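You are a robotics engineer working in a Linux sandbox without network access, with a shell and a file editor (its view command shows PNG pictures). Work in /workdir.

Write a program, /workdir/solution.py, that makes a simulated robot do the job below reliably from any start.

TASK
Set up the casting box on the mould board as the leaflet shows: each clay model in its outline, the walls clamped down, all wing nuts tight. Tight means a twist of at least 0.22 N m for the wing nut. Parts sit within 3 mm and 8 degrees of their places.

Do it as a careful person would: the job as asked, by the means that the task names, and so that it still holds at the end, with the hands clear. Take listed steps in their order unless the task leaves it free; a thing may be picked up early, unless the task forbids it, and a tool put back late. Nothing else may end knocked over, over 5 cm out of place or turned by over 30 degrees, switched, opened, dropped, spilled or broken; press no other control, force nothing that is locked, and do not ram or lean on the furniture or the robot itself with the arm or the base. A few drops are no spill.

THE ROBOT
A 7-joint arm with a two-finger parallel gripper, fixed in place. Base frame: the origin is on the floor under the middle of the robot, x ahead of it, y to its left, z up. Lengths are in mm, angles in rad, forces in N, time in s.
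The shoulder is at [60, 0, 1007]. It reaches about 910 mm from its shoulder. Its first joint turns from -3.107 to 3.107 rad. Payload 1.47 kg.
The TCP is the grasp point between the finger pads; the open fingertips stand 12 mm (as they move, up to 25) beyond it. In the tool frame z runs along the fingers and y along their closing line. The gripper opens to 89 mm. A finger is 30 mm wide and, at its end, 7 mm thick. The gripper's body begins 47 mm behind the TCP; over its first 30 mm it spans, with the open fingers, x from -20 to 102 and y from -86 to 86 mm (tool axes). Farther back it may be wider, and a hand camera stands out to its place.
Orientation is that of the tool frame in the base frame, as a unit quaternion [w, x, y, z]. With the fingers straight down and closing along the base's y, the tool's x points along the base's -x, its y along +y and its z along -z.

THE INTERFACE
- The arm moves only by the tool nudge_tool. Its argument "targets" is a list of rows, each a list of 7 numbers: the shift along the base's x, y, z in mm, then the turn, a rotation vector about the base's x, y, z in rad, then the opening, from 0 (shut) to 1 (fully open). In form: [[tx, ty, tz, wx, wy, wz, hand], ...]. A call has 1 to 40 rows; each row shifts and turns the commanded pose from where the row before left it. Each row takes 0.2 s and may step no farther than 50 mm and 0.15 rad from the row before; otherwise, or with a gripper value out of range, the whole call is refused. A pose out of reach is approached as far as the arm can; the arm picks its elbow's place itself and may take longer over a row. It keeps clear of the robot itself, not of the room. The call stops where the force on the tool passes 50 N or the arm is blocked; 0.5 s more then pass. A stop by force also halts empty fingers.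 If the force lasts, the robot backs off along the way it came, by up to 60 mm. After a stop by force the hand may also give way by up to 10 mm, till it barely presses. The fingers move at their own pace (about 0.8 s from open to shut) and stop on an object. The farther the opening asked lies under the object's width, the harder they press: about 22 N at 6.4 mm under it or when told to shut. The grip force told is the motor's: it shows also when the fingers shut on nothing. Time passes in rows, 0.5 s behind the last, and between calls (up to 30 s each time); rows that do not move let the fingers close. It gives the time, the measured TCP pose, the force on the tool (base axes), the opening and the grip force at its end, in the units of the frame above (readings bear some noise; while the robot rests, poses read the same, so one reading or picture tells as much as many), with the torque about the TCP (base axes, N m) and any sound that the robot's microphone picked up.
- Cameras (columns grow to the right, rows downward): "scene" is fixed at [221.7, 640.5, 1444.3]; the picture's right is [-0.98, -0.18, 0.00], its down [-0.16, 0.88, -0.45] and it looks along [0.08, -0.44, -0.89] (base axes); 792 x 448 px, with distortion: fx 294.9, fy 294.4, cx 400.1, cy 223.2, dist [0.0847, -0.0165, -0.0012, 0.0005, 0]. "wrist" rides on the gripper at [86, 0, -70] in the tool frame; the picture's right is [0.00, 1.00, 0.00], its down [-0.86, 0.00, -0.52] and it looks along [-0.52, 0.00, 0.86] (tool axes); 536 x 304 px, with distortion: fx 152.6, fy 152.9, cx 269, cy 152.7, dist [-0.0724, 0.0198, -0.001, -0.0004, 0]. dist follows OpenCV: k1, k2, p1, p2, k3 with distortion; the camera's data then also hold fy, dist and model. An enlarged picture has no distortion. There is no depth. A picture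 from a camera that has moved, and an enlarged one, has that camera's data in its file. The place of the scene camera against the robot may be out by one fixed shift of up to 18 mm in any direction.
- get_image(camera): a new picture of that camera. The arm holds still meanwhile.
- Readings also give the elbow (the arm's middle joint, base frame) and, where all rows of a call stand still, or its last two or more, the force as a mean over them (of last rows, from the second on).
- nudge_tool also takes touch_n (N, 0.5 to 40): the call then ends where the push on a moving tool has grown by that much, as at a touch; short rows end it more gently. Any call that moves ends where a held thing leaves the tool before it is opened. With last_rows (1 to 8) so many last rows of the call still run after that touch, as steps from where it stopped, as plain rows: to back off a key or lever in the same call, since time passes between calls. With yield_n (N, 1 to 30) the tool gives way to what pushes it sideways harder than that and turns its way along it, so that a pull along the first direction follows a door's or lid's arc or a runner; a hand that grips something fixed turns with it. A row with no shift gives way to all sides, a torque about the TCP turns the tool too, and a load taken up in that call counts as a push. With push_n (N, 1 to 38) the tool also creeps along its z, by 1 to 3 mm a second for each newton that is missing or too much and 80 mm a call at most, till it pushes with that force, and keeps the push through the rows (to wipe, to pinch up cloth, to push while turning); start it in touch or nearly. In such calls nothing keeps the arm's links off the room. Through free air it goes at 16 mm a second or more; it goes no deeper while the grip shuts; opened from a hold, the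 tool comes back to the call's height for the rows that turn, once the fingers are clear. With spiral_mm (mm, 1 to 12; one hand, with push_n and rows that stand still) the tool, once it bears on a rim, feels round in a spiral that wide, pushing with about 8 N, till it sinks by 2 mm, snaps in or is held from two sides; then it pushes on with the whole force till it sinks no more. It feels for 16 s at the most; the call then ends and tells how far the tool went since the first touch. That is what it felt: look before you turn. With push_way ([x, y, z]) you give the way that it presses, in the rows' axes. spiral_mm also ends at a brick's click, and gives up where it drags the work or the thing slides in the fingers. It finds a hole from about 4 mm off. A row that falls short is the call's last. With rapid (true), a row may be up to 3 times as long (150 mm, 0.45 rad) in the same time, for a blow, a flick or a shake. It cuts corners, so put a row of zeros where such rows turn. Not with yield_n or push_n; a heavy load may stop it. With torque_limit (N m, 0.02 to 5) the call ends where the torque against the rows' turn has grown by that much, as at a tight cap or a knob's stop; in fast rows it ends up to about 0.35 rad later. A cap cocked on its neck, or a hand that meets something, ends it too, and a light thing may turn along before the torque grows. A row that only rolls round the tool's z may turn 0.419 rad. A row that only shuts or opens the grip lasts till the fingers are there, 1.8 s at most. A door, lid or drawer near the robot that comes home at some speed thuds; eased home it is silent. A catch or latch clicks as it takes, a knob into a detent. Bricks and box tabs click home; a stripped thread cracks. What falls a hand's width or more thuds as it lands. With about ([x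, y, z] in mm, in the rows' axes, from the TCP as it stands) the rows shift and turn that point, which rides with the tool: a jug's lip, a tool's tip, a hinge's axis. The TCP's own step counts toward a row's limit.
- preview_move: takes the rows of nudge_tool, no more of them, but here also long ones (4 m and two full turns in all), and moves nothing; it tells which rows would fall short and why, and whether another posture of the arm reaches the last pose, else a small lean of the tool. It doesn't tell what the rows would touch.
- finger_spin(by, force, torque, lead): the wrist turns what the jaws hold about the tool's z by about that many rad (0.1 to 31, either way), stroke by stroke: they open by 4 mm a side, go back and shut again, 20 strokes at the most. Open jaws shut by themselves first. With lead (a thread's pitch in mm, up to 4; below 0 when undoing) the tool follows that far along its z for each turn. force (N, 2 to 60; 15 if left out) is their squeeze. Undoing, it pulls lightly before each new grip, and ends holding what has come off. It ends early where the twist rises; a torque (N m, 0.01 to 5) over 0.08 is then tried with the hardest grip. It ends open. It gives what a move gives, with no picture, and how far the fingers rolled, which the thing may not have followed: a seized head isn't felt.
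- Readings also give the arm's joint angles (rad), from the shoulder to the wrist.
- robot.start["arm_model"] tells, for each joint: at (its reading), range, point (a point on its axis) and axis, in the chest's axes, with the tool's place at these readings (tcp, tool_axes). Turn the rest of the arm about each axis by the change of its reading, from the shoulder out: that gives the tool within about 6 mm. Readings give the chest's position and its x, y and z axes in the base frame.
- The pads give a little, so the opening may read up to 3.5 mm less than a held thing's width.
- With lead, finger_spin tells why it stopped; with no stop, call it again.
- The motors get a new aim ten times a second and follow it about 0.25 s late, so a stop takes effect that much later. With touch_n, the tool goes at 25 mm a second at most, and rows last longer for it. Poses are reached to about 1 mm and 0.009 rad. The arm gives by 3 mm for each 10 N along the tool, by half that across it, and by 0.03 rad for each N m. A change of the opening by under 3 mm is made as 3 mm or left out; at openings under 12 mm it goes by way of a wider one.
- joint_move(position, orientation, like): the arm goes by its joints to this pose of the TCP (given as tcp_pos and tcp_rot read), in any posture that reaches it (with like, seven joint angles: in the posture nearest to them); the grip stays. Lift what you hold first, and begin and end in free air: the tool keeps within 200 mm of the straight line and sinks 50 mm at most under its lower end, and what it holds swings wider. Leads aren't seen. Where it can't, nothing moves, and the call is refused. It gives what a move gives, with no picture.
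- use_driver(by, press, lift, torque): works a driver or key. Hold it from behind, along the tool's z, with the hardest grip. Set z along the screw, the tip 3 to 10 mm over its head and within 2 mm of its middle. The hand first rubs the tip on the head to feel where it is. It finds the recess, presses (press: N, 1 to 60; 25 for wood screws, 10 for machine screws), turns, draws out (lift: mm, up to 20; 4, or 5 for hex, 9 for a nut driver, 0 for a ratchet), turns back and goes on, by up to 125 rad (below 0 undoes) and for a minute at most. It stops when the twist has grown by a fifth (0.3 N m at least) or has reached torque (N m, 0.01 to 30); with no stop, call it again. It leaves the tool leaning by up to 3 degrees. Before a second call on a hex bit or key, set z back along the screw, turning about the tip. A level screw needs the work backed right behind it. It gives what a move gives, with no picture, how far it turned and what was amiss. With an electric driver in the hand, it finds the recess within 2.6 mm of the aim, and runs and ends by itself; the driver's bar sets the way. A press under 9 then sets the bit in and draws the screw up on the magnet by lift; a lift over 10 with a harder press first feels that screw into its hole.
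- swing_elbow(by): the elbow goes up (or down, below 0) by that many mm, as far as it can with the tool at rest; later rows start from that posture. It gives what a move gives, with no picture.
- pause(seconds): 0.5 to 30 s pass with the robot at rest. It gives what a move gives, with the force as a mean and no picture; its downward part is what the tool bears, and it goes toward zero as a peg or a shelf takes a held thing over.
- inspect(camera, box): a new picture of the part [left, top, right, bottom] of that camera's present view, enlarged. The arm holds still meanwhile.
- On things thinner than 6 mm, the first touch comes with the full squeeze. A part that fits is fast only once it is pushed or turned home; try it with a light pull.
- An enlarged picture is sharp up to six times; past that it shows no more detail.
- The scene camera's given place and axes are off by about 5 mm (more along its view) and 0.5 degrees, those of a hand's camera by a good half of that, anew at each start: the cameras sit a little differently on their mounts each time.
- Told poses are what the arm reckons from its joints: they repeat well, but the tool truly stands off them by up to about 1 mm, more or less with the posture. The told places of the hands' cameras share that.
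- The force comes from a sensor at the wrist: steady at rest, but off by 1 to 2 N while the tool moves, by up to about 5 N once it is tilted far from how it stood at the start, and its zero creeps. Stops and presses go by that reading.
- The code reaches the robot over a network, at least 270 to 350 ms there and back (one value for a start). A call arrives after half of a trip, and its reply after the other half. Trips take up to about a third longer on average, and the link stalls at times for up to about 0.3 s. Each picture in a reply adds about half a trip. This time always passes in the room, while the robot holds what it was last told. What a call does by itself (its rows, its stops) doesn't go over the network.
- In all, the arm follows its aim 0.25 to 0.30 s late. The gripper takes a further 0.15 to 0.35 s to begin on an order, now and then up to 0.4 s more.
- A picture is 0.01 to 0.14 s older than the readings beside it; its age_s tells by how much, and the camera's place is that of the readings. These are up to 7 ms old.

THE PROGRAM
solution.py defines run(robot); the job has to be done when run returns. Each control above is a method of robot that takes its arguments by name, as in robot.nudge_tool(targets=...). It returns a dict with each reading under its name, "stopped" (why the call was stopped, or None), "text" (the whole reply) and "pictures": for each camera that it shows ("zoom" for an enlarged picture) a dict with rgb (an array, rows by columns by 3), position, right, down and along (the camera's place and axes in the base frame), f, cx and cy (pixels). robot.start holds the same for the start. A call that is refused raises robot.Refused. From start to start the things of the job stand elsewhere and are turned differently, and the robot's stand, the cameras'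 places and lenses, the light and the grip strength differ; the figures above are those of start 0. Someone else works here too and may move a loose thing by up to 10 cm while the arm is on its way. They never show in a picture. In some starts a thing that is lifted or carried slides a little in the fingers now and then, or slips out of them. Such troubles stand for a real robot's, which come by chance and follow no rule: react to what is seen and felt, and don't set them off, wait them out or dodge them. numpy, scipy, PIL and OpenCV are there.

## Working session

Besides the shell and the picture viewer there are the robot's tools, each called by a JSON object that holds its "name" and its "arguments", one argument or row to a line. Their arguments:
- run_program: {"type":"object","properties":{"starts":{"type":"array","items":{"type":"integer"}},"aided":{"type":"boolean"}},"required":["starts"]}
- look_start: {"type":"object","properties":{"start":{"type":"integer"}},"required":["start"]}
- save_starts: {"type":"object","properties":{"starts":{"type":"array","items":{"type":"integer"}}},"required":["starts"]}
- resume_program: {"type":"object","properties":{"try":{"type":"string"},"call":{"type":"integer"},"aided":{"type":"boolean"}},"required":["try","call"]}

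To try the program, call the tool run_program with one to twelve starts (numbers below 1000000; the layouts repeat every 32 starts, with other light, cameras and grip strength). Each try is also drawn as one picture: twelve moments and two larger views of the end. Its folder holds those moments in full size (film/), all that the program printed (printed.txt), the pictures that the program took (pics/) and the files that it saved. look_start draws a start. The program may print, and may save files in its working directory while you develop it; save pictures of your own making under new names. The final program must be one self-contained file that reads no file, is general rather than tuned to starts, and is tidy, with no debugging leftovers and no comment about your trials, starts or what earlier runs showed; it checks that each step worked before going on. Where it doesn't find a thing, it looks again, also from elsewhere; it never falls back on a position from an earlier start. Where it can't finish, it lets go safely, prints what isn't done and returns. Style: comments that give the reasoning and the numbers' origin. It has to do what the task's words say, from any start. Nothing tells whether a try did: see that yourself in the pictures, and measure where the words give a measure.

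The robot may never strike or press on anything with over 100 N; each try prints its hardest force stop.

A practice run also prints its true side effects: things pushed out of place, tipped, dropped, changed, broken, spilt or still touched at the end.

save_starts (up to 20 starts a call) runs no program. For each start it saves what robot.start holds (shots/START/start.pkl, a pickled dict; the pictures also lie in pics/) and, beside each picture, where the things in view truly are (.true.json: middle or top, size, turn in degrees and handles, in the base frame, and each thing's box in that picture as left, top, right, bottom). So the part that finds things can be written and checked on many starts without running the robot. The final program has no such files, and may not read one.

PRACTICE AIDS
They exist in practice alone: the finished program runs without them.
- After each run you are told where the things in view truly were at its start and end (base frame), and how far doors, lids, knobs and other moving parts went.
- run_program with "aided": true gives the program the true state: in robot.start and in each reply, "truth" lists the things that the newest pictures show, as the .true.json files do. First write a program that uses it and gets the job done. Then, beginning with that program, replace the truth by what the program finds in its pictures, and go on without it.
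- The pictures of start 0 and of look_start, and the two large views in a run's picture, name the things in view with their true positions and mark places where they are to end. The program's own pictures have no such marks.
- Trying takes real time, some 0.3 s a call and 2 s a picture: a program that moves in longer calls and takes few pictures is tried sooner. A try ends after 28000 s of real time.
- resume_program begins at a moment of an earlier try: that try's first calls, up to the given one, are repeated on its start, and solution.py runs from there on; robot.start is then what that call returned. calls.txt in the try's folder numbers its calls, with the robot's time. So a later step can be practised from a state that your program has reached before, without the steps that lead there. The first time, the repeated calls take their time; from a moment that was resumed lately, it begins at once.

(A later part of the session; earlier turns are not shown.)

```bash
cd /workdir && cat dev/p5.py dev/p6.py
```

```text
# ---------------------------------------------------------------------------
# What stands on the table, and how the hand can take it.
# ---------------------------------------------------------------------------
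# As an obstacle the leaflet is a stair, so that the hand may work close to its foot.
# The tub is given 12 mm more: it is seen from afar, and is as high as the hand's wide parts.
BULKS = {
    "leaflet": Shape([(rect(-210, 210, 126 * z / 269 - 97, 97), 0, z + 27) for z in range(0, 269, 27)], step=200),
    "tub": Shape([(oval(0, 0, 78.5), 0, 125)], step=200),
}
ROBOT_COLUMN = Shape([(oval(0, 0, 80, sides=12), 0, 400)], step=200)


class Thing:
    def __init__(self, kind, T):
        self.kind, self.shape, self.T = kind, SHAPES[kind], T
        self.bulk = BULKS.get(kind, self.shape)
        self.long = self.shape.radius > 60
        self.placed = False
        self.bad_grasps = []

    @property
    def centre(self):
        return apply(self.T, self.shape.middle)

    @property
    def foot(self):
        return apply(self.T, self.shape.vertices)[:, 2].min()

    def let_go(self, T, level):
        """Takes the pose in which it ends when it is let go at T on a level surface."""
        self.T = T
        if upright(self):
            self.T = flat(*T[:2, 3], level, yaw_of(T))


class Heights:
    """The highest top within a margin of each square millimetre of the table."""
    HALF = 1000

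    def __init__(self, things, floor, margin):
        self.corner = floor[:2] - self.HALF
        self.map = np.full((2 * self.HALF,) * 2, floor[2], np.float32)
        prisms = [apply(T, corners) for shape, T in things for corners in shape.corners]
        for corners in sorted(prisms, key=lambda c: c[:, 2].max()):
            hull = np.round(16 * cv2.convexHull((corners[:, :2] - self.corner).astype(np.float32))).astype(np.int32)
            top = float(max(floor[2], corners[:, 2].max()))
            cv2.fillConvexPoly(self.map, hull, top, shift=4)
            cv2.polylines(self.map, [hull], True, top, int(2 * margin), shift=4)

    def room(self, points):
        """How far the points could sink."""
        x, y = np.round(points[:, :2] - self.corner).astype(int).clip(0, 2 * self.HALF - 1).T
        return (points[:, 2] - self.map[y, x]).min()


class Bench:
    def __init__(self, board, shoulder):
        self.board, self.things, self.rack, self.clutter = board, [], [], []
        self.table = board[2, 3] - BOARD_THICK
        self.floor = np.r_[shoulder[:2], self.table]
        self.fixtures = [(BOARD, board)] + [(STUD, board @ flat(x, y, 0)) for x, y in STUDS]
        # The table is known to be there wherever things have stood on it, and between those places.
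        self.ground = box(BOARD.vertices, board, 0)[:, :2]

    def add(self, thing):
        self.things.append(thing)
        self.ground = np.vstack([self.ground, apply(thing.T, thing.shape.vertices)[:, :2]])

    def on_table(self, points, margin):
        hull = cv2.convexHull(self.ground.astype(np.float32))
        return all(cv2.pointPolygonTest(hull, (float(x), float(y)), True) > margin for x, y, _ in points)

    def loose(self, kind=None):
        return [t for t in self.things if not t.placed and t.kind in KIT and kind in (None, t.kind)]

    def part_at(self, kind, place):
        """The part of this kind that has been put at a place on the board, or None."""
        goal = (self.board @ place)[:2, 3]
        return next((t for t in self.things if t.placed and t.kind == kind and np.linalg.norm(t.T[:2, 3] - goal) < 10),
                    None)

    def screens(self, without=None):
        return self.fixtures + [(t.shape, t.T) for t in self.things if t is not without]

    def heights(self, margin, without=None):
        things = [(t.bulk, t.T) for t in self.things if t is not without] + [(ROBOT_COLUMN, flat(*self.floor))]
        # A model's place counts as filled even before it is, for the sake of its pegs.
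        pegs = [(SHAPES[name], self.board @ KIT[name][0]) for name in MODELS if not without or name != without.kind]
        return Heights(self.fixtures + self.rack + self.clutter + things + pegs, self.floor, margin)


def closing_lines(thing):
    """Where level jaws meet the thing at two points straight across from each other, so that it won't turn.

    Gives frames under the middle of those points, with y along the closing line, and the widths.
    """
    points = apply(thing.T, thing.shape.point)
    for turn in np.radians(np.arange(0, 360, 5)):
        frame = flat(*thing.centre[:2], thing.foot, yaw_of(thing.T) + turn)
        x, y, _ = apply(inv(frame), points).T
        a, b = np.meshgrid(x[y > y.max() - 0.25], x[y < y.min() + 0.25])
        # Of the pairs that face each other within 5 degrees, the one nearest the thing's middle.
        middles = (a + b)[np.abs(a - b) < 0.09 * np.ptp(y)] / 2
        if len(middles) and np.ptp(y) < (26 if thing.long else 50):
            yield frame @ flat(middles[np.abs(middles).argmin()], (y.max() + y.min()) / 2, 0), np.ptp(y)


class Grasp:
    def __init__(self, thing, line, width, offset=0.0, lean=(0.0, 0.0), play=7.0):
        """offset: of the fingers along their width. lean: about tool x and y. play: of each open finger."""
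        self.width, self.gap = width, width + 2 * play
        T = line @ FINGERS_DOWN @ pose(turn=(*lean, 0)) @ pose((offset, 0, -tip_length(width)))
        self.fingers = np.vstack([finger_points(round(width)), finger_points(round(self.gap))])
        self.T = shifted(T, UP * (line[2, 3] + tip_height(thing) - apply(T, self.fingers)[:, 2].min()))
        self.hold = inv(self.T) @ thing.T    # the thing's pose in the tool frame
        # Narrow grips through the thing's middle, with the middle of the pads, hold best.
        astray = np.linalg.norm(line[:2, 3] - thing.centre[:2])
        self.cost = width / 20 + astray / 4 + abs(offset) / thing.shape.radius * 2 + (7 - play) / 4
        self.cost += 5 * sum(abs(wrap(yaw_of(self.T) - yaw, np.pi)) < 0.3 for yaw in thing.bad_grasps)


def tip_height(thing):
    """How far over a thing's foot the fingertips end."""
    if thing.kind == "nut":
        return 3.0 if upright(thing) else 0.6    # a lying nut's lower wing is only 4 mm high
    if "wall" in thing.kind:
        return 30.0    # above the rack's ribs
    return 1.2 if thing.kind == "washer" else 2.0


def upright(thing):
    return lean_of(thing.T) < 0.7    # a nut's balance point, on the rim of its foot, is at 40 degrees


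def placing_grasps(thing):
    """Upright grasps from which the thing can go straight to its place."""
    if thing.kind == "nut":
        return hub_grasps(thing)
    # Long things are held a little toward the camera's end, which brings a slot or hole into its view.
    offsets = {"long wall": [15], "short wall": [15], "bar": [25]}.get(thing.kind, [0, 5, -5, 10, -10])
    return [Grasp(thing, line, width, offset, play=play) for line, width in closing_lines(thing)
            for offset in offsets for play in (7, 4)]


def hub_grasps(nut):
    """Grasps across a standing nut's hub, with its wings between the fingers: so it can't twist out of them."""
    return [Grasp(nut, flat(*nut.T[:2, 3], nut.foot, yaw_of(nut.T) + half), 2 * NUT_HUB, play=play)
            for half in (0, np.pi) for play in (7, 4)]


def tipping_grasps(nut):
    """Grasps across a lying nut's wing ends, with the fingers' edge 8 mm from its foot and the camera beyond."""
    x, y, _ = axis = nut.T[:3, 2]
    line = flat(*(nut.T[:3, 3] + 15.5 * axis)[:2], nut.foot, np.arctan2(-y, -x))
    return [Grasp(nut, line, NUT_SPAN - 0.5, 8.5, play=play) for play in (7, 4)]


def both_ways(along, across):
    """The turns about tool x and y that lean the hand by these angles about its closing line and across it."""
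    return {(a * across, b * along) for a in (1, -1) for b in (1, -1)}


def fetching_grasps(thing, along, across):
    """Any grasps that lean by these angles."""
    lines, grasps = list(closing_lines(thing)), []
    if thing.kind == "nut" and not upright(thing):
        # Along its axis a lying nut is 21 mm wide, or 16 where the jaws meet only one wing and turn it.
        x, y, _ = thing.T[:3, 2]
        lines += [(flat(*thing.centre[:2], thing.foot, np.arctan2(y, x) + side * np.pi / 2), 18.5) for side in (1, -1)]
    for line, width in lines:
        for lean in both_ways(along, across):
            if thing.long:
                offsets = [0, 40, -40] + [75, -75] * bool(across)
            else:    # a leaning finger reaches down with one corner only, so the thing is taken 3 mm from that
                offsets = [13 * np.sign(lean[1])] if along else [0, 6, -6, 12, -12]
            grasps += [Grasp(thing, line, width, offset, lean, play) for offset in offsets for play in (6, 3.5)]
    return grasps


# ---------------------------------------------------------------------------
# Looking and moving among the things.
# ---------------------------------------------------------------------------
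# The camera's line to what it is aimed at, in the tool frame: nearly along the fingers and well clear of them.
SIGHT = np.array([-0.17, 0, 1])
WRIST_LIMIT = 2.75    # the joint ends at 3.05 and drifts by up to 0.3 against this angle


class NoWay(Failed):
    """A move wasn't begun."""


class Worker:
    def __init__(self, robot):
        self.arm = Arm(robot)
        self.pictures = robot.start["pictures"]
        self.mount = inv(self.arm.T) @ told_camera(self.pictures["wrist"])
        self.correction = np.eye(4)
        self.ceiling = self.pictures["scene"]["position"][2] - 60    # the scene camera hangs over the table
        self.bench = None
        self.held = self.hold = self.width = None    # the thing in the jaws, its pose there, its width

    def hand_points(self, T, gap):
        wrist = apply(flat(0, 0, 0, -self.arm.polar(T)[3]), WRIST_POINTS)
        return apply(T, np.vstack([body_points(round(gap)), wrist]))

    def moving_points(self, T):
        """Points all over the hand, with the tool at T, and over what it holds."""
        points = [self.hand_points(T, self.arm.gap), apply(T, finger_points(round(self.arm.gap))[::3])]
        return np.vstack(points + ([apply(T @ self.hold, self.held.shape.point)] if self.held else []))

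    def reaches(self, T, in_passing=False):
        """Whether the arm gets to T with its wrist bent (a straight wrist may flip) and under the ceiling.

        Poses in passing have looser limits, so that there is a way between any two that are within the strict ones.
        """
        q, slack = self.arm.posture(T), float(in_passing)
        return (q is not None and q[5] > 0.33 - 0.13 * slack
                and abs(self.arm.polar(T)[3]) < WRIST_LIMIT + 0.1 + 0.05 * slack
                and self.hand_points(T, 0)[:, 2].max() < self.ceiling + 20 * slack)

    def routes(self, start, target):
        """Up, across and down: level with the higher end first, and drawn in toward the robot if need be."""
        def over(T, z):
            poses = (shifted(T, UP * rise) for rise in np.arange(z - T[2, 3], 0, -15))
            return next(filter(self.reaches, poses), T)

        ends = [self.arm.polar(T) for T in (start, target)]
        low, high = sorted(end[2] for end in ends)
        for z in [*np.arange(high, self.ceiling - 200, 15), *np.arange(high - 20, low, -20)]:
            first, last = over(start, z), over(target, z)
            for radius in (np.inf, 620, 500, 380):
                if radius == np.inf or radius < max(end[1] for end in ends):
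                    middle = [self.arm.cartesian([end[0], min(end[1], radius), z, *end[3:]]) for end in ends]
                    corners = [start, first, *middle, last, target]
                    yield [(a, b) for a, b in zip(corners, corners[1:]) if not np.allclose(a, b, atol=1e-3)]
        yield [(start, target)]

    def travel(self, target):
        """Goes to target by a way that keeps 12 mm beside and 10 mm above everything."""
        arm, heights = self.arm, self.bench.heights(12, self.held)

        def lift(T):    # straight up from a free pose is free
            return any(np.allclose(T[:2], end[:2], atol=1e-3) and T[2, 3] > end[2, 3] - 0.1
                       for end in (arm.aim, target))

        for legs in self.routes(arm.aim, target):
            poses = [T for a, b in legs for T in arm.path(a, b, 14, 0.06) if not lift(T)]
            if (all(heights.room(self.moving_points(T)) > 10 for T in poses)
                    and all(self.reaches(T, in_passing=True) for T in poses[::4])):
                # The motors lag, so a row of rest keeps them from cutting a corner.
                arm.follow([T for a, b in legs for T in arm.path(a, b) + [b]], rest=1)
                return self.arrive(target)
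        raise NoWay("there is no free way for the hand")

    def move(self, target, step=20.0):
        self.arm.move(target, step)
        self.arrive(target)

    def rise(self, height):
        self.move(shifted(self.arm.aim, UP * height), 15 if self.held else 30)

    def arrive(self, target):
        arm, stopped = self.arm, self.arm.stopped
        self.check_grip()
        distance, angle = arm.error(target)
        if stopped or distance > 5 or angle > 0.04:
            arm.aim = arm.T
            raise Failed(f"the arm didn't arrive: {stopped or 'it fell short'}")
        arm.settle()

    def lower(self, target, step, touch):
        """Goes straight down to target's height or until it touches; gives how far above that it ended."""
        arm, start = self.arm, self.arm.aim
        arm.move(shifted(start, UP * (target[2, 3] - start[2, 3])), step, touch_n=touch)
        if arm.stopped:    # a touch leaves the commanded pose on the line that it came down
            arm.aim = shifted(start, UP * (arm.T[2, 3] - start[2, 3]))
        self.check_grip()
        return arm.T[2, 3] - target[2, 3]

    def check_grip(self):
        arm, thing = self.arm, self.held
        if not thing:
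            return
        thing.T = arm.T @ self.hold
        if arm.stopped and "force" not in arm.stopped:
            arm.set_gap(0)    # gives empty fingers the time to shut
        if arm.gap < 2.5:    # less than a nut's wing, the thinnest thing here
            fall = self.bench.heights(1, thing).room(apply(thing.T, thing.shape.vertices))
            self.held, thing.T = None, shifted(thing.T, -UP * max(fall, 0))
            raise Failed(f"the {thing.kind} slipped out of the fingers")
        if arm.gap < self.width - 6:
            self.width = arm.gap
            raise Failed(f"the {thing.kind} has turned in the fingers")

    def look(self, points):
        """An enlarged picture from the hand camera that holds these points."""
        arm, camera = self.arm, self.arm.T @ self.mount
        lens = Picture({**self.pictures["wrist"], **dict(zip(("right", "down", "along", "position"), camera[:3].T))},
                       self.correction)
        size = np.array(lens.rgb.shape[1::-1])
        pixels = lens.project(points).clip(0, size)
        half = size / 2 * np.clip(((np.ptp(pixels, axis=0) + 4) / size).max(), 1 / 6, 1)
        middle = np.clip((pixels.min(0) + pixels.max(0)) / 2, half, size - half)
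        reply = arm.robot.inspect(camera="wrist", box=[round(v) for v in (*(middle - half), *(middle + half))])
        # The fingers are drawn 1 mm wide of their places, lest they hide the edges that they touch.
        return Picture(reply["pictures"]["zoom"], self.correction, [(finger_shape(round(arm.gap + 2)), arm.T)])

    def tool_pose(self, point, wrist, out=0.0, side=0.0):
        """The pose with the TCP at a point, leaning outward and sideways by these angles."""
        bearing, radius, z, *_ = self.arm.polar(flat(*point) @ FINGERS_DOWN)
        c, s = np.cos(bearing), np.sin(bearing)
        return self.arm.cartesian([bearing, radius, z, wrist, out * s + side * c, side * s - out * c])

    def view_pose(self, point, height, wrist, out=0.0, side=0.0):
        """The tool pose from which the camera looks at a point from that height above it."""
        T = self.tool_pose(point, wrist, out, side)
        ray = T[:3, :3] @ SIGHT
        return shifted(T, ray * height / ray[2] - T[:3, :3] @ self.mount[:3, 3])

    def go_to_view(self, point, height, wrist=0.0, out=0.0):
        """Travels to the free view of a point that is most like the one asked for."""
        heights = self.bench.heights(14)
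        options = sorted(itertools.product((1, 0.87, 0.75, 1.25, 1.5), {wrist, 0, 1.2, -1.2, 2.3, -2.3},
                                           np.arange(-0.36, 0.9, 0.12)),
                         key=lambda o: abs(o[0] - 1) + abs(o[1] - wrist) / 2 + abs(o[2] - out))
        poses = (self.view_pose(point, height * scale, turn, lean) for scale, turn, lean in options)
        free = (T for T in poses if heights.room(self.moving_points(T)) > 15 and self.reaches(T))
        for T in itertools.islice(free, 6):
            with contextlib.suppress(NoWay):
                self.travel(T)
                # Each move lets the elbow drift sideways a little, which eats up reach.
                if abs(self.arm.joints[2]) > 0.3 and heights.room(self.moving_points(T)) > 40:
                    self.arm.straighten(T)
                return
        raise NoWay("there is no free place for the camera")
```

```bash
cd /workdir && cat dev/p7.py dev/p9.py
```

```text
# ---------------------------------------------------------------------------
# Knowing where things are.
# ---------------------------------------------------------------------------
RACK_FLOOR = 6.0    # the walls stand that far above the table
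# The table is surveyed in tiles of 430 x 340 mm round the board; the second set lies across the first's seams.
TILE_HALF = (215, 170)
TILES = ([(0, 250), (-400, 250), (-400, -60), (0, -60), (400, -60), (400, 280)],
         [(500, 100), (250, -100), (250, 150), (200, 300), (-200, 300), (-250, 100), (-250, -100), (-520, 100)])
# Large things are identified first, so that parts of them aren't taken for small ones.
SURVEY_ORDER = (["leaflet"], ["tub"], ["long wall"], ["short wall"], ["bar"], list(MODELS), ["nut"], ["washer"])


class Finder(Worker):
    def find_board(self):
        """Finds the board, and from several views of it the hand camera's true place."""
        arm = self.arm
        arm.set_gap(FULL_GAP)
        # The arm may start above the ceiling, with its wrist at the end stop and its elbow to one side.
        height = min(arm.T[2, 3], self.ceiling - 295)
        self.rise(height - arm.T[2, 3])
        arm.straighten(self.tool_pose(arm.T[:3, 3], 0))
        score, board = max((spot_board(Picture(data), arm.shoulder, 800) for data in self.pictures.values()),
                           key=lambda found: found[0])
        for bearing in (0.3, 1.0, -0.4, 1.7):
            if score > 0.6:
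                self.bench = Bench(board, arm.shoulder)
                self.go_to_view(board[:3, 3], 260, out=0.12)
                guesses = [board @ flat(0, 0, z, yaw + half) for z in range(-24, 25, 12)
                           for yaw in np.radians(range(-4, 5, 2)) for half in (0, np.pi)]
                picture = self.look(box(OUTLINES.point, board, 36))
                fit = fit_outlines(picture, guesses, 36)
                if fit.support > 0.7:
                    return self.calibrate(picture, fit.T)
            # The arm may hide the board: look again, with both cameras, with the arm elsewhere.
            arm.move(arm.cartesian([bearing, 380, height, 0, 0, 0]))
            views = [Picture(arm.robot.get_image(camera=name)["pictures"][name]) for name in self.pictures]
            score, board = max((spot_board(view, arm.shoulder, 800) for view in views), key=lambda found: found[0])
        raise Failed("the mould board wasn't found")

    def calibrate(self, picture, board):
        pictures, boards = [picture], [board]
        board = flat(*board[:3, 3], yaw_of(board))
        self.bench = Bench(board, self.arm.shoulder)
        sideways = unit(np.cross(UP, board[:3, 3] - self.arm.shoulder))
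        # Turning the wrist shows the camera's offset, leaning its height, and going sideways its roll.
        for shift, wrist, out, side in ((0, 2.3, 0, 0), (0, 1.1, 0, 0.3), (140, 0, 0.1, 0), (0, 0, 0.4, 0),
                                        (-140, 0, 0.1, 0), (0, -1.1, 0, -0.3), (0, -2.3, 0, 0), (0, 0, -0.15, 0)):
            T = self.view_pose(board[:3, 3] + shift * sideways, 215, wrist, out, side)
            if not self.reaches(T):
                continue
            with contextlib.suppress(NoWay):
                self.travel(T)
                picture = self.look(box(OUTLINES.point, board, 12))
                fit = fit_outlines(picture, [shifted(board, UP * z) for z in (-5, 0, 5)], 15)
                if fit.support > 0.7:
                    pictures.append(picture)
                    boards.append(fit.T)
        self.correction, board, scatter = calibrate(pictures, boards)
        if len(pictures) < 4 or scatter > 0.8:
            raise Failed("the views of the board don't agree")
        self.bench = Bench(board, self.arm.shoulder)

    def missing(self):
        wanted = {"leaflet": 1, "tub": 1, **{kind: len(places) for kind, places in KIT.items()}}
        kinds = [thing.kind for thing in self.bench.things]
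        return [kind for kind, count in wanted.items() for _ in range(count - kinds.count(kind))]

    def levels(self, kind, everywhere):
        """The heights at which a kind of thing is looked for: where it starts, or wherever it may end up."""
        table, board = self.bench.table, self.bench.board[2, 3]
        start = [table + RACK_FLOOR, table] if "wall" in kind else [table]
        if not everywhere or kind not in KIT:
            return start
        return list(dict.fromkeys(start + [board, board + KIT[kind][0][2, 3] + THREAD_START * (kind == "nut")]))

    def identify(self, pictures, frame, half, kinds, keep, least, everywhere, without=None):
        """Things of these kinds that the pictures show beside the known ones, the clearest first."""
        bench, found = self.bench, []
        for level in self.levels(kinds[0], everywhere):
            search = Search(pictures, shifted(frame, UP * (level - frame[2, 3])), half, bench.screens(without))
            raised = level > bench.table + RACK_FLOOR
            for kind in kinds:
                for merit, T in search.find(kind, keep, 0.05 if raised else 0.003):
                    thing = Thing(kind, T)
                    spot = apply(inv(bench.board), thing.centre)[:2]
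                    on_board = (np.abs(spot) < BOARD_HALF).all()
                    # Above the board, only a stud holds a small thing up.
                    upheld = (level <= bench.board[2, 3] or thing.long
                              or np.linalg.norm(spot - STUDS, axis=1).min() < 4)
                    # The tub's outline is so plain that a part of it is enough.
                    if merit > (0.6 if kind == "tub" else least) and on_board == raised and upheld:
                        found.append((merit, thing))
        return [thing for _, thing in sorted(found, key=lambda f: -f[0])]

    def survey(self, tiles, everywhere=False):
        """Looks the table over for whatever isn't on the bench's list."""
        bench, pictures = self.bench, []
        for x, y in tiles:
            tile = bench.board @ flat(x, y, -BOARD_THICK)
            with contextlib.suppress(NoWay):
                self.go_to_view(tile[:3, 3], 300, out=0.36)
                pictures.append(self.look(apply(tile, np.c_[rect(-1, 1, -1, 1) * TILE_HALF, np.zeros(4)])))
        if not pictures:
            raise Failed("the camera can't be brought over the table")
        for group in SURVEY_ORDER:
            missing = [kind for kind in self.missing() if kind in group]
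            if missing:
                keep = 4 + 2 * missing.count(missing[0])
                for thing in self.identify(pictures, bench.board @ flat(0, 130, 0), (660, 375), sorted(set(missing)),
                                           keep, 0.72, everywhere):
                    if thing.kind in self.missing() and self.fits_in(thing):
                        bench.add(thing)
        walls = [thing for thing in bench.loose() if "wall" in thing.kind]
        if walls and not bench.rack:
            x, y, _ = np.mean([wall.centre for wall in walls], axis=0)
            bench.rack = [(RACK, flat(x, y, bench.table, yaw_of(walls[0].T)))]

    def fits_in(self, thing):
        """Whether a newly found thing has its place to itself."""
        x, y, _ = apply(inv(thing.T), self.bench.board[:3, 3])
        if thing.kind == "leaflet" and (-y < abs(x) or apply(inv(self.bench.board), thing.centre)[1] < 0):
            return False    # it stands behind the board and faces it; elsewhere a table's corner looks the same
        inner = apply(thing.T, thing.shape.middle + 0.8 * (thing.shape.point - thing.shape.middle))
        return not any(other.shape.holds(apply(inv(other.T), inner)).any() for other in self.bench.things)

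    def locate(self, thing):
        """Brings a thing's pose up to date by a close look; if it has gone, by wider looks and from other sides."""
        wrist = wrap(self.arm.polar(thing.T @ FINGERS_DOWN)[3] + np.pi / 2, np.pi) if thing.long else 0.0
        close, reach = (210, 20) if thing.long else (150, 25)
        for height, turn, margin in ((close, wrist, reach), (260, 0, 130), (260, 1.5, 160), (260, -1.5, 160)):
            self.go_to_view(thing.centre, height, turn)
            picture = self.look(box(thing.shape.vertices, thing.T, margin))
            for everywhere in (False, True):
                found = self.identify([picture], flat(*thing.centre), [thing.shape.radius + margin] * 2, [thing.kind],
                                      4, 0.75 if thing.long else 0.9, everywhere, thing)
                if found:
                    moved = np.linalg.norm(found[0].centre - thing.centre)
                    thing.T = found[0].T
                    return margin == reach or moved < 3 or self.locate(thing)
        return False

    def find(self, kind, near):
        """A loose thing of this kind, freshly located."""
        bench = self.bench
        for tiles in (None, *TILES):
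            if tiles:
                self.survey(tiles, everywhere=True)
            # What has been missed twice waits until its fellows are out of the way.
            for thing in sorted(bench.loose(kind), key=lambda t: (len(t.bad_grasps) // 2, not upright(t),
                                                                  np.linalg.norm(t.centre - near))):
                if self.locate(thing):
                    return thing
                bench.things.remove(thing)
        raise Failed(f"no {kind} is to be found")


# ---------------------------------------------------------------------------
# The wing nuts, and the job as a whole.
# ---------------------------------------------------------------------------
SNUG, TIGHT = 0.15, 0.4    # N m; the job asks for 0.22, and the wrist's reading is good to 0.04
TWIST_RATE = 8.0    # N m for each rad that the hand turns against a seated nut (it feels like 6 to 10)


class Job(Fitter):
    clamped = False

    def grip_nut(self, nut, way=1):
        """The tool pose that takes a nut on its stud by the hub, with the wrist wound back for a turn this way."""
        return min((grasp.T for grasp in hub_grasps(nut)),
                   key=lambda T: (way * self.arm.polar(T)[3] + WRIST_LIMIT) % (2 * np.pi))

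    def regrip(self, nut, way=1):
        """Opens past the wings, winds the wrist back and shuts again."""
        arm, T = self.arm, self.grip_nut(nut, way)
        back = arm.polar(arm.aim)[3] - arm.polar(T)[3]
        count = int(abs(back) / 0.4) + 1    # a row that only rolls may turn 0.419 rad
        steps = [STILL, difference(T @ flat(0, 0, 0, back), arm.aim, np.eye(3))]
        steps += [np.r_[0, 0, 0, 0, 0, back / count]] * count + [STILL] * 2
        arm.rows(steps + [STILL] * 2, [NUT_SPAN + 10] * len(steps) + [0] * 2)
        if arm.stopped or abs(arm.gap - 2 * NUT_HUB) > 4:
            raise Failed("the jaws didn't get hold of a nut on its stud")
        self.hold = inv(T) @ nut.T

    def turn_nut(self, nut, angle, pace, **options):
        """Turns the gripped nut down its thread (up, below 0), in strokes; says whether the twist stopped it."""
        arm, way = self.arm, np.sign(angle)
        while way * angle > 0.01:
            stroke = min(way * angle, WRIST_LIMIT - way * arm.polar(arm.aim)[3])
            if stroke < min(way * angle, 1.0):
                self.regrip(nut, way)
                continue
            start, wrist = arm.aim @ self.hold, arm.polar(arm.aim)[3]
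            turns = way * np.linspace(0, stroke, int(stroke / pace) + 2)[1:]
            arm.follow([start @ flat(0, 0, -PITCH * a / 2 / np.pi, -a) @ inv(self.hold) for a in turns], **options)
            turned = arm.polar(arm.aim)[3] - wrist
            nut.T = nut.T @ flat(0, 0, -PITCH * turned / 2 / np.pi, -turned)
            if arm.stopped:
                return True
            angle -= turned
        return False

    def reach_nut(self, nut):
        """Looks how a nut stands on its stud, and brings the open jaws down beside the flats of its wings."""
        self.arm.set_gap(NUT_SPAN + 10)
        self.travel(shifted(self.grip_nut(nut), UP * 32))
        picture, screens = self.look(box(nut.shape.vertices, nut.T, 14)), self.bench.screens(nut)
        poses = [nut.T @ flat(0, 0, 0, yaw) for yaw in np.arange(-1.6, 1.6, 0.08)]
        fit = max((refine(nut.shape, T, [picture], (0.4, 0.4, 2, 0.003, 0.003, 0.1), screens=screens)
                   for T in sweep(nut.shape, poses, grid(UP, UP, 8, 0, 1), [picture], 0.7, screens)),
                  key=lambda fit: fit.support)
        if fit.support < 0.5:
            nut.T = nut.T @ flat(0, 0, 0, 1.0)    # so that the next look comes from another side
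            raise Failed("a nut isn't seen on its stud")
        nut.T = flat(*nut.T[:2, 3], fit.T[2, 3], yaw_of(fit.T))
        if self.lower(self.grip_nut(nut), 4, 4) > 2.5:
            raise Failed("a finger met something beside a nut")

    def screw_on(self, place):
        """Starts a nut that rests on its stud's thread, and runs it down to 1 mm above its washer."""
        arm, nut, seat = self.arm, self.bench.part_at("nut", place), (self.bench.board @ place)[2, 3]
        self.reach_nut(nut)
        nut.T[2, 3] = min(nut.T[2, 3], seat + THREAD_START)
        for _ in range(6):
            self.regrip(nut)
            # The arm gives by 2.5 mm under 5 N: so much it presses while turning, and then pulls.
            arm.move(shifted(arm.aim, -UP * 2.5))
            self.turn_nut(nut, WRIST_LIMIT - arm.polar(arm.aim)[3], 0.14, torque_limit=SNUG)
            low = arm.T[2, 3]
            arm.move(shifted(arm.aim, UP * 5.5))
            caught = arm.T[2, 3] - low < 1.5
            arm.move(shifted(arm.aim, UP * (low - arm.aim[2, 3])))
            nut.T[2, 3] = (arm.aim @ self.hold)[2, 3]
            if caught:
                self.turn_nut(nut, max(0, nut.T[2, 3] - seat - 1) / PITCH * 2 * np.pi, 0.4, torque_limit=SNUG)
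                self.release(8)
                return True
        raise Failed("a nut doesn't take the thread")

    def tighten(self, place, twist, undo=0.0):
        """Turns a nut until it withstands a twist while the hand rests, and then back by undo.

        The jaws take the hub, and when that slips they come up against the flats of the wings.
        """
        arm, nut, seat = self.arm, self.bench.part_at("nut", place), (self.bench.board @ place)[2, 3]
        self.reach_nut(nut)
        zero = arm.torque[2]
        self.regrip(nut)
        for _ in range(120):    # the bar gives: the last 0.3 N m may take 2 rad
            felt = arm.torque[2] - zero
            if felt >= twist or nut.T[2, 3] < seat - 3:
                break
            if felt < 0.05 and not self.turn_nut(nut, np.pi, 0.1, torque_limit=0.13):
                continue
            # A stop lets the twist go again, so the rest is done in steps that can't overshoot by much.
            self.turn_nut(nut, (twist + 0.1 - felt) / TWIST_RATE, 0.04)
        if felt < twist:
            raise Failed("a nut turns on without getting tight")
        if nut.T[2, 3] > seat + 3:    # a picture tells the height within 1.2 mm
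            raise Failed("a nut has jammed above its washer")
        if undo:
            self.turn_nut(nut, -undo, 0.14)
        self.release(8)
        return True

    def clamp(self):
        """Tightens the two nuts of each bar by turns.

        A bar rocks on its wall: the first nut levers the far end up until the second nut stops it.
        So the first is eased again, by the 0.8 rad that the wings have between the jaws and 1 rad
        more, which lets the second bring the bar down level. The last round proves that all four hold.
        """
        places = KIT["nut"]
        for first, second in (places[::2], places[1::2]):
            self.persist(self.tighten, first, SNUG, 1.8)
            for place in (second, first):
                self.persist(self.tighten, place, TIGHT)
        for place in places[::-1]:
            self.persist(self.tighten, place, TIGHT)
        self.clamped = True

    def install(self, kind, place):
        """Takes a part one step toward its place; says whether it is there."""
        if self.bench.part_at(kind, place):
            return True
        entry = self.bench.board @ place @ flat(0, 0, THREAD_START * (kind == "nut"))
        thing = self.find(kind, entry[:3, 3])
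        if kind == "nut" and np.linalg.norm(thing.T[:3, 3] - entry[:3, 3]) < 5:    # it has dropped onto its stud
            thing.T, thing.placed = flat(*entry[:3, 3], yaw_of(thing.T)), True
            return True
        grasp, goal = self.plan(thing) or (None, None)
        if not grasp:
            self.make_way(thing)
        elif goal is None:
            self.stand_up(thing, grasp)
        else:
            self.pick(thing, grasp)
            self.seat(goal)
            thing.T = goal
            self.release(rise=100 if thing.long else 60)
            if not self.sits(thing):
                raise Failed(f"the {kind} isn't seen in its place")
            thing.placed = True
        return thing.placed

    def persist(self, step, *arguments):
        """Repeats a step until it says that it is done, freeing the hand after any trouble."""
        trouble = None
        for _ in range(12):
            try:
                if trouble:
                    self.clear_hand()
                    trouble = None
                if step(*arguments):
                    return
            except Failed as failure:
                trouble = failure
                print(f"Trying again: {trouble}.")
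        raise trouble or Failed("a part can't be brought to where the hand can take it")

    def assemble(self, kinds):
        for kind in kinds:
            for place in KIT[kind]:
                self.persist(self.install, kind, place)
                if kind == "nut":
                    self.persist(self.screw_on, place)

    def review_models(self):
        """Says whether all models are still in their outlines; any that isn't is put in again."""
        board = self.bench.board
        self.arm.set_gap(FULL_GAP)
        self.go_to_view(board[:3, 3], 230, out=0.17)
        picture = self.look(box(OUTLINES.point, board, 12))
        models = [thing for thing in self.bench.things if thing.kind in MODELS]
        for model in models:
            model.placed = model.placed and self.sits(model, picture)
        if all(model.placed for model in models):
            return True
        self.assemble(MODELS)
        return False

    def run(self):
        self.find_board()
        for tiles in TILES:
            if self.missing():
                self.survey(tiles)
        self.assemble(MODELS)
        self.persist(self.review_models)
        self.assemble(KIT)
        self.clamp()
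        self.persist(self.review_models)    # this also leaves the open hand well above the box

    def give_up(self, trouble):
        """Lets go safely and tells what is left to do."""
        left = ["everything"]
        if self.bench:
            with contextlib.suppress(Failed):
                self.clear_hand()
            if self.held:    # there was no way to a free spot: it goes down gently where it is
                with contextlib.suppress(Failed):
                    self.lower(flat(0, 0, self.bench.table), 4, 3)
                    self.release()
            counts = {kind: sum(not self.bench.part_at(kind, place) for place in KIT[kind]) for kind in KIT}
            left = [f"placing {count} x {kind}" for kind, count in counts.items() if count]
            left += ["tightening the nuts"] * (not self.clamped)
        print(f"Stopped, because {trouble}. Not done: {', '.join(left) or 'the last check'}.")


def run(robot):
    job = Job(robot)
    try:
        job.run()
        print("The casting box is set up and clamped.")
    except Failed as trouble:
        job.give_up(trouble)
```

```bash
cd /workdir && cat dev/p8.py
```

```text
# ---------------------------------------------------------------------------
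# Taking things and putting them in their places.
# ---------------------------------------------------------------------------
# How far above its place a part first meets what takes it (a model meets its pegs).
ENTRY = {"long wall": GROOVE_DEPTH, "short wall": WALL_HEIGHT, "bar": STUD_TOP - WALL_TOP,
         "washer": STUD_TOP - WALL_TOP - BAR_THICK, "nut": 10.5, **dict.fromkeys(MODELS, 11.0)}
# In how many turns about the vertical a part fits its place.
SYMMETRY = {**dict.fromkeys(MODELS, 1), "leaf": 2, "long wall": 2, "short wall": 2, "bar": 2, "washer": 8, "nut": 24}
# A nut that is tipped up this far, to about 30 degrees from upright, falls onto its foot.
# Tipped farther, the wrist would touch the table.
TIPPINGS = np.radians((65, 62, 59))
# Leans of the hand about its closing line and across it, the safest first. Across, one finger stands
# higher than the other: by 5 to 8 mm for the last ones, which is all that the low parts allow.
LEANS = ((0, 0), (0.2, 0), (0.35, 0), (0.5, 0), (0, 0.14), (0.35, 0.14), (0.55, 0.14), (0.7, 0.2))


class Fitter(Finder):
    def choose(self, thing, grasps, goals=()):
        """The best free grasp, and the best of the goals for it, or None."""
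        whole = self.bench.heights(6)
        maps = [(self.bench.heights(margin, thing), cost) for margin, cost in ((7, 0), (4, 0.7), (2, 2))]

        def trouble(T, fingers, gap):
            fingers = apply(T, fingers)
            cost = next((cost for heights, cost in maps if heights.room(fingers) > 0.3), np.inf)
            if cost == np.inf or whole.room(self.hand_points(T, gap)) < 4:
                return np.inf
            in_reach = self.reaches(T) and self.reaches(shifted(T, UP * 50))
            return cost + 0.3 * abs(self.arm.polar(T)[3]) if in_reach else np.inf

        least, best = np.inf, None
        for grasp in sorted(grasps, key=lambda grasp: grasp.cost):
            cost = grasp.cost + trouble(grasp.T, grasp.fingers, grasp.gap) if grasp.cost < least else np.inf
            for goal in (goals or [None]) if cost < least else []:
                total, gap = cost, round(grasp.width + 8)
                if goals:
                    fingers = np.vstack([finger_points(round(grasp.width)), finger_points(gap)])
                    total += trouble(goal @ inv(grasp.hold), fingers, gap)
                if total < least:
                    least, best = total, (grasp, goal)
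        return best

    def plan(self, thing):
        """The grasp for a thing's next step and the pose that it leads to (none for a lying nut), or None."""
        kind = thing.kind
        if kind == "nut" and not upright(thing):
            return self.choose(thing, tipping_grasps(thing))
        place = self.bench.board @ next(place for place in KIT[kind] if not self.bench.part_at(kind, place))
        turns = np.linspace(0, 2 * np.pi, SYMMETRY[kind], endpoint=False)
        return self.choose(thing, placing_grasps(thing),
                           [place @ flat(0, 0, THREAD_START * (kind == "nut"), turn) for turn in turns])

    def pick(self, thing, grasp):
        arm = self.arm
        thing.bad_grasps.append(yaw_of(grasp.T))    # until it has held
        arm.set_gap(grasp.gap)
        height = np.ptp(apply(thing.T, thing.shape.vertices)[:, 2])
        self.travel(shifted(grasp.T, UP * (height - tip_height(thing) + 12)))
        if self.lower(grasp.T, 3.5, 4) > 2.5:
            raise Failed(f"a finger met something on the way down to the {thing.kind}")
        arm.set_gap(0)
        if abs(arm.gap - grasp.width) > 4:
            raise Failed(f"the jaws shut to {arm.gap:.0f} mm, the {thing.kind} measures {grasp.width:.0f}")
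        self.held, self.hold, self.width = thing, grasp.hold, arm.gap
        self.rise(30)
        thing.bad_grasps.pop()

    def release(self, play=4.0, rise=60.0):
        self.held = None
        self.arm.set_gap(self.arm.gap + 2 * play)
        if rise:
            self.rise(rise)

    def free_spots(self, poses_at):
        """Tool poses with the held thing on a free part of the table, the nearest first.

        poses_at(point) gives the tool poses to try with the TCP over a point.
        """
        arm, bench, shape = self.arm, self.bench, self.held.shape
        # The wide margin leaves room for the fingers on any side afterwards.
        wide, near = bench.heights(32, self.held), bench.heights(10, self.held)
        spots = [arm.cartesian([bearing, radius, bench.table + 60, 0, 0, 0])[:3, 3]
                 for radius in range(380, 661, 20) for bearing in np.arange(-1.5, 2.4, 0.05)]
        for spot in sorted(spots, key=lambda spot: np.linalg.norm(spot - arm.T[:3, 3])):
            for T in poses_at(spot) if wide.room(spot[None]) > 59 and bench.on_table([spot], 10) else []:
                T = shifted(T, UP * (bench.table - apply(T @ self.hold, shape.vertices)[:, 2].min()))
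                if (wide.room(apply(T @ self.hold, shape.point)) > -1 and near.room(self.hand_points(T, 60)) > 4
                        and bench.on_table(box(shape.vertices, T @ self.hold, 0), 10)):
                    yield T

    def best_spot(self, poses_at):
        """The nearest free spot from which the held thing can make its next step; failing that, the nearest."""
        thing, spots = self.held, list(itertools.islice(self.free_spots(poses_at), 40))
        if not spots:
            raise Failed(f"there is no free spot for the {thing.kind}")
        for T in spots:
            thing.let_go(T @ self.hold, self.bench.table)
            planned = self.plan(thing)
            # The wrist keeps 0.5 rad in hand, as the thing won't lie just as planned.
            if planned and abs(self.arm.polar(planned[0].T)[3]) < WRIST_LIMIT - 0.5:
                return T
        return spots[0]

    def put_down(self, T, play, rise):
        """From just above T, lowers the held thing until the table takes it, and lets it go."""
        early = self.lower(shifted(T, -UP * 25), 1.5, 2.5) - 25
        if early > 4:    # either something lies there, or the thing hangs lower than thought: another spot will tell
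            self.bench.clutter.append((self.held.shape, self.held.T))
            self.hold = inv(self.arm.T) @ shifted(self.held.T, -UP * early)
            raise Failed(f"the {self.held.kind} touched down too early")
        self.held.let_go(self.held.T, self.bench.table)
        self.release(play, rise)

    def set_aside(self):
        """Puts the held thing down where the upright hand reaches it easily."""
        arm = self.arm

        def poses_at(spot):
            swing = arm.polar(flat(*spot) @ FINGERS_DOWN)[0] - arm.polar(arm.T)[0]
            turns = (0, 0.5, -0.5, 1, -1, 1.5, -1.5)
            return filter(self.reaches, (flat(*spot, swing + turn) @ pose(turn=rotvec(arm.T)) for turn in turns))

        T = self.best_spot(poses_at)
        self.travel(shifted(T, UP * 25))
        self.put_down(T, 7, 60)

    def fetch(self, thing):
        """Moves a thing from where it can't be taken properly, leaning the hand as little as its reach needs."""
        for along, across in LEANS:
            if across and "wall" in thing.kind:    # the jaws would tilt it, and it would topple when let go
                break
            best = self.choose(thing, fetching_grasps(thing, along, across))
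            if best:
                self.pick(thing, best[0])
                self.set_aside()
                return True
        return False

    def pushes(self, thing):
        """Free ways to push a thing with the back of a shut finger, as (first tool pose, shift); the plainest first."""
        bench, points, fingers = self.bench, apply(thing.T, thing.shape.point), finger_points(0)
        whole, others = bench.heights(6), bench.heights(1, thing)
        for (along, across), length, turn in itertools.product(
                ((0, 0), (0.25, 0), (0, 0.3), (0.4, 0.4), (0, 0.6)), (45, 75, 105), np.radians(range(0, 360, 15))):
            line = flat(*thing.centre, yaw_of(bench.board) + turn)
            # The finger, 7 mm thick, comes down 13 mm behind the thing and ends 2 mm above the table.
            x, y, _ = apply(inv(line), points).T
            back = y[np.abs(x) < 30].min() - 20
            way = np.linspace(0, length + 13, 12)[:, None] * line[:3, 1]
            middles = thing.centre + way * length / (length + 13)
            # It may graze what it lies against, so only its inner four fifths need a free way.
            if (others.room((0.8 * (points - thing.centre) + middles[:, None]).reshape(-1, 3)) < -1
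                    or not bench.on_table(middles[-1:], 5)):
                continue
            for lean, half in itertools.product(both_ways(along, across), (0, np.pi)):
                T = line @ flat(0, back, 0, half) @ FINGERS_DOWN @ pose(turn=(*lean, 0)) @ pose(-UP * tip_length(0))
                T = shifted(T, UP * (thing.foot + 2 - apply(T, fingers)[:, 2].min()))
                if all(self.reaches(shifted(T, shift)) for shift in (way[0], way[-1], UP * 50)):
                    for start in (shifted(T, offset * line[:3, 0]) for offset in (0, 8, -8, 14, -14)):
                        if all(others.room(apply(start, fingers) + shift) > 0.3
                               and whole.room(self.hand_points(start, 0) + shift) > 4 for shift in way):
                            yield start, way[-1]
                            break

    def shove(self, thing):
        """Pushes a thing along the table to where the jaws can take it; says whether there was a way."""
        arm = self.arm
        for T, shift in self.pushes(thing):
            start, thing.T = thing.T, shifted(thing.T, shift - 13 * unit(shift))
            if any(self.choose(thing, fetching_grasps(thing, *lean)) for lean in LEANS[:4]):
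                end, thing.T = thing.T, start
                arm.set_gap(0)
                self.travel(shifted(T, UP * 40))
                if self.lower(T, 3.5, 4) > 2.5:
                    raise Failed(f"a finger met something behind the {thing.kind}")
                arm.rows([np.r_[shift / 30, 0, 0, 0]] * 30 + [STILL] * 2, touch_n=6)
                thing.T = end
                self.move(shifted(arm.aim, -5 * unit(shift)))
                self.rise(50)
                return True
            thing.T = start
        return False

    def make_way(self, thing):
        """Gets a thing, or else a neighbour that hems it in, onto a free spot."""
        if self.fetch(thing) or "wall" not in thing.kind and self.shove(thing):
            return
        thing.bad_grasps.append(0.0)
        for other in sorted(self.bench.loose(), key=lambda t: np.linalg.norm(t.centre - thing.centre))[1:4]:
            if "wall" not in other.kind and self.locate(other) and self.fetch(other):
                return
        raise Failed(f"the {thing.kind} can't be taken where it lies")

    def stand_up(self, nut, grasp):
        """Tips a lying nut onto its foot: the hand leans over, in the arm's own plane, and lets it go on the table."""
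        self.pick(nut, grasp)

        def poses_at(spot):
            poses = [self.tool_pose(spot, 0, angle) for angle in TIPPINGS] if self.arm.radius(spot) > 510 else []
            return [T for T in poses if self.arm.posture(T) is not None]    # nearer in, the elbow would fold up

        tipped = self.best_spot(poses_at)
        above = self.tool_pose(tipped[:3, 3] + UP * 100, 0)
        self.travel(above)
        if abs(self.arm.joints[2]) > 0.1:
            self.arm.straighten(above)
        try:
            self.move(shifted(tipped, UP * 100))
            self.move(shifted(tipped, UP * 12))
            self.put_down(tipped, 7.5, 0)
        finally:
            self.arm.move(shifted(tipped, UP * 100), 20)
            self.arm.move(above)

    def measure_hold(self):
        """Finds how the held thing really sits in the jaws."""
        thing, tool = self.held, self.arm.T
        shape, axes, expected = thing.shape, tool[:3, :3], tool @ self.hold
        picture = self.look(box(shape.vertices, expected, 14))
        # The jaws square and centre a flat-sided thing; the rest is as the grasp left it.
        firm = (3, 0.3, 0.7, 0.004, 0.01, 0.003) if thing.long else (2.5, 1, 0.7, 0.02, 0.02, 0.1)
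        fit = refine(shape, expected, [picture], firm, axes)
        # It may also have slid along the pads, or turned between them.
        pitches, yaws = (np.arange(-0.2, 0.21, 0.02), [0]) if thing.long else [np.arange(-0.3, 0.31, 0.1)] * 2
        pad = pose((0, 0, tip_length(self.width) - 6))
        poses = [tool @ pad @ pose(turn=(0, pitch, yaw)) @ inv(pad) @ self.hold for pitch in pitches for yaw in yaws]
        for guess in sweep(shape, poses, grid(axes[:, 0], axes[:, 2], 14, 8, 1), [picture], 0.7):
            slid = refine(shape, guess, [picture], np.multiply(firm, (1, 1, 4, 1, 4, 1)), axes)
            if slid.support > fit.support + 0.06:
                fit = slid
        if fit.support < 0.45:
            raise Failed(f"the {thing.kind} doesn't sit in the jaws as it should")
        self.hold = inv(tool) @ fit.T
        return fit

    def take_anew(self, goal, hold):
        """Stands the held wall on the level surface beside its place, and takes it again with this hold.

        The camera sees a held wall edge on, and may miss that it has slid or tilted by a few mm.
        """
        outward = -np.sign(apply(inv(goal), self.bench.board[:3, 3])[1])
        T = goal @ flat(14, 13 * outward, ENTRY[self.held.kind])    # clear of the groove and of all slots
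        self.travel(shifted(T @ inv(self.hold), UP * 25))
        self.lower(shifted(T @ inv(self.hold), -UP * 8), 2, 3)
        self.arm.set_gap(self.width + 6)
        self.hold = hold
        self.move(T @ inv(hold))
        self.arm.set_gap(0)

    def seat(self, goal):
        """Lowers the held part into its place, which the height of the hand then tells.

        The fits leave under 1 mm of play, about what the arm is out by. So a part that lands on a rim is
        lifted and tried 0.9 to 1.7 mm aside, each time in a new direction (by the golden angle, 2.4 rad).
        """
        arm, thing, kind, first_hold = self.arm, self.held, self.held.kind, self.hold
        # A peg or a groove's rim holds a part up by 4 to 6 mm, the top of a stud by 10 mm or more.
        slack = 2.0 if kind in MODELS or "wall" in kind else 4.5
        for attempt in range(3):
            if attempt and "wall" in kind:
                self.take_anew(goal, first_hold)
                self.rise(5)
            else:
                self.travel(shifted(goal @ inv(self.hold), UP * (ENTRY[kind] + (25 if thing.long else 12))))
            self.measure_hold()
            height = ENTRY[kind] + 5
            for probe in range(7):
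                radius, angle = 0.9 * probe ** 0.35, 2.4 * (probe + 7 * attempt) - 0.8
                home = goal @ flat(radius * np.cos(angle), radius * np.sin(angle), 0) @ inv(self.hold)
                self.move(shifted(home, UP * height))
                for step, touch in ((2, 3), (1.5, 7)):
                    if height > 0.8:
                        height = self.lower(shifted(home, -UP * 4), step, touch) - 4
                if height <= slack:
                    return
                if height > ENTRY[kind] + 1.5 and not thing.long:
                    # It hangs lower than thought. A picture tells the direction to it well, but not the distance.
                    sight = self.hold[:3, 3] - self.mount[:3, 3]
                    self.hold, height = shifted(self.hold, sight * (height - ENTRY[kind]) / sight[2]), ENTRY[kind]
                self.rise(3)
                height += 3
            self.rise(max(0, ENTRY[kind] + 12 - height))
        raise Failed(f"the {kind} doesn't go into its place")

    def sits(self, thing, picture=None):
        """Whether a part is seen at its pose, within 2.3 mm and 5 degrees, from here or from another side."""
        for wrist in (None, 0.8, -0.8):
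            if wrist:
                self.go_to_view(thing.centre, 210 if thing.long else 150, wrist)
            if wrist or not picture:
                picture = self.look(box(thing.shape.vertices, thing.T, 12))
            fit = refine(thing.shape, thing.T, [picture], (3, 3, 0.2, 0.003, 0.003, 0.1),
                         screens=self.bench.screens(thing))
            off = difference(fit.T, thing.T, np.eye(3))
            if fit.support > 0.5 and np.linalg.norm(off[:3]) < 2.3 and abs(off[5]) < 0.09:
                return True
        return False

    def clear_hand(self):
        """After any trouble: ends with the jaws empty and above the things."""
        if not self.held:
            self.arm.set_gap(self.arm.gap + 8)
        heights = self.bench.heights(2, self.held)
        self.rise(np.clip(25 - heights.room(self.moving_points(self.arm.T)), 0, 70))
        if self.held:
            self.set_aside()
```

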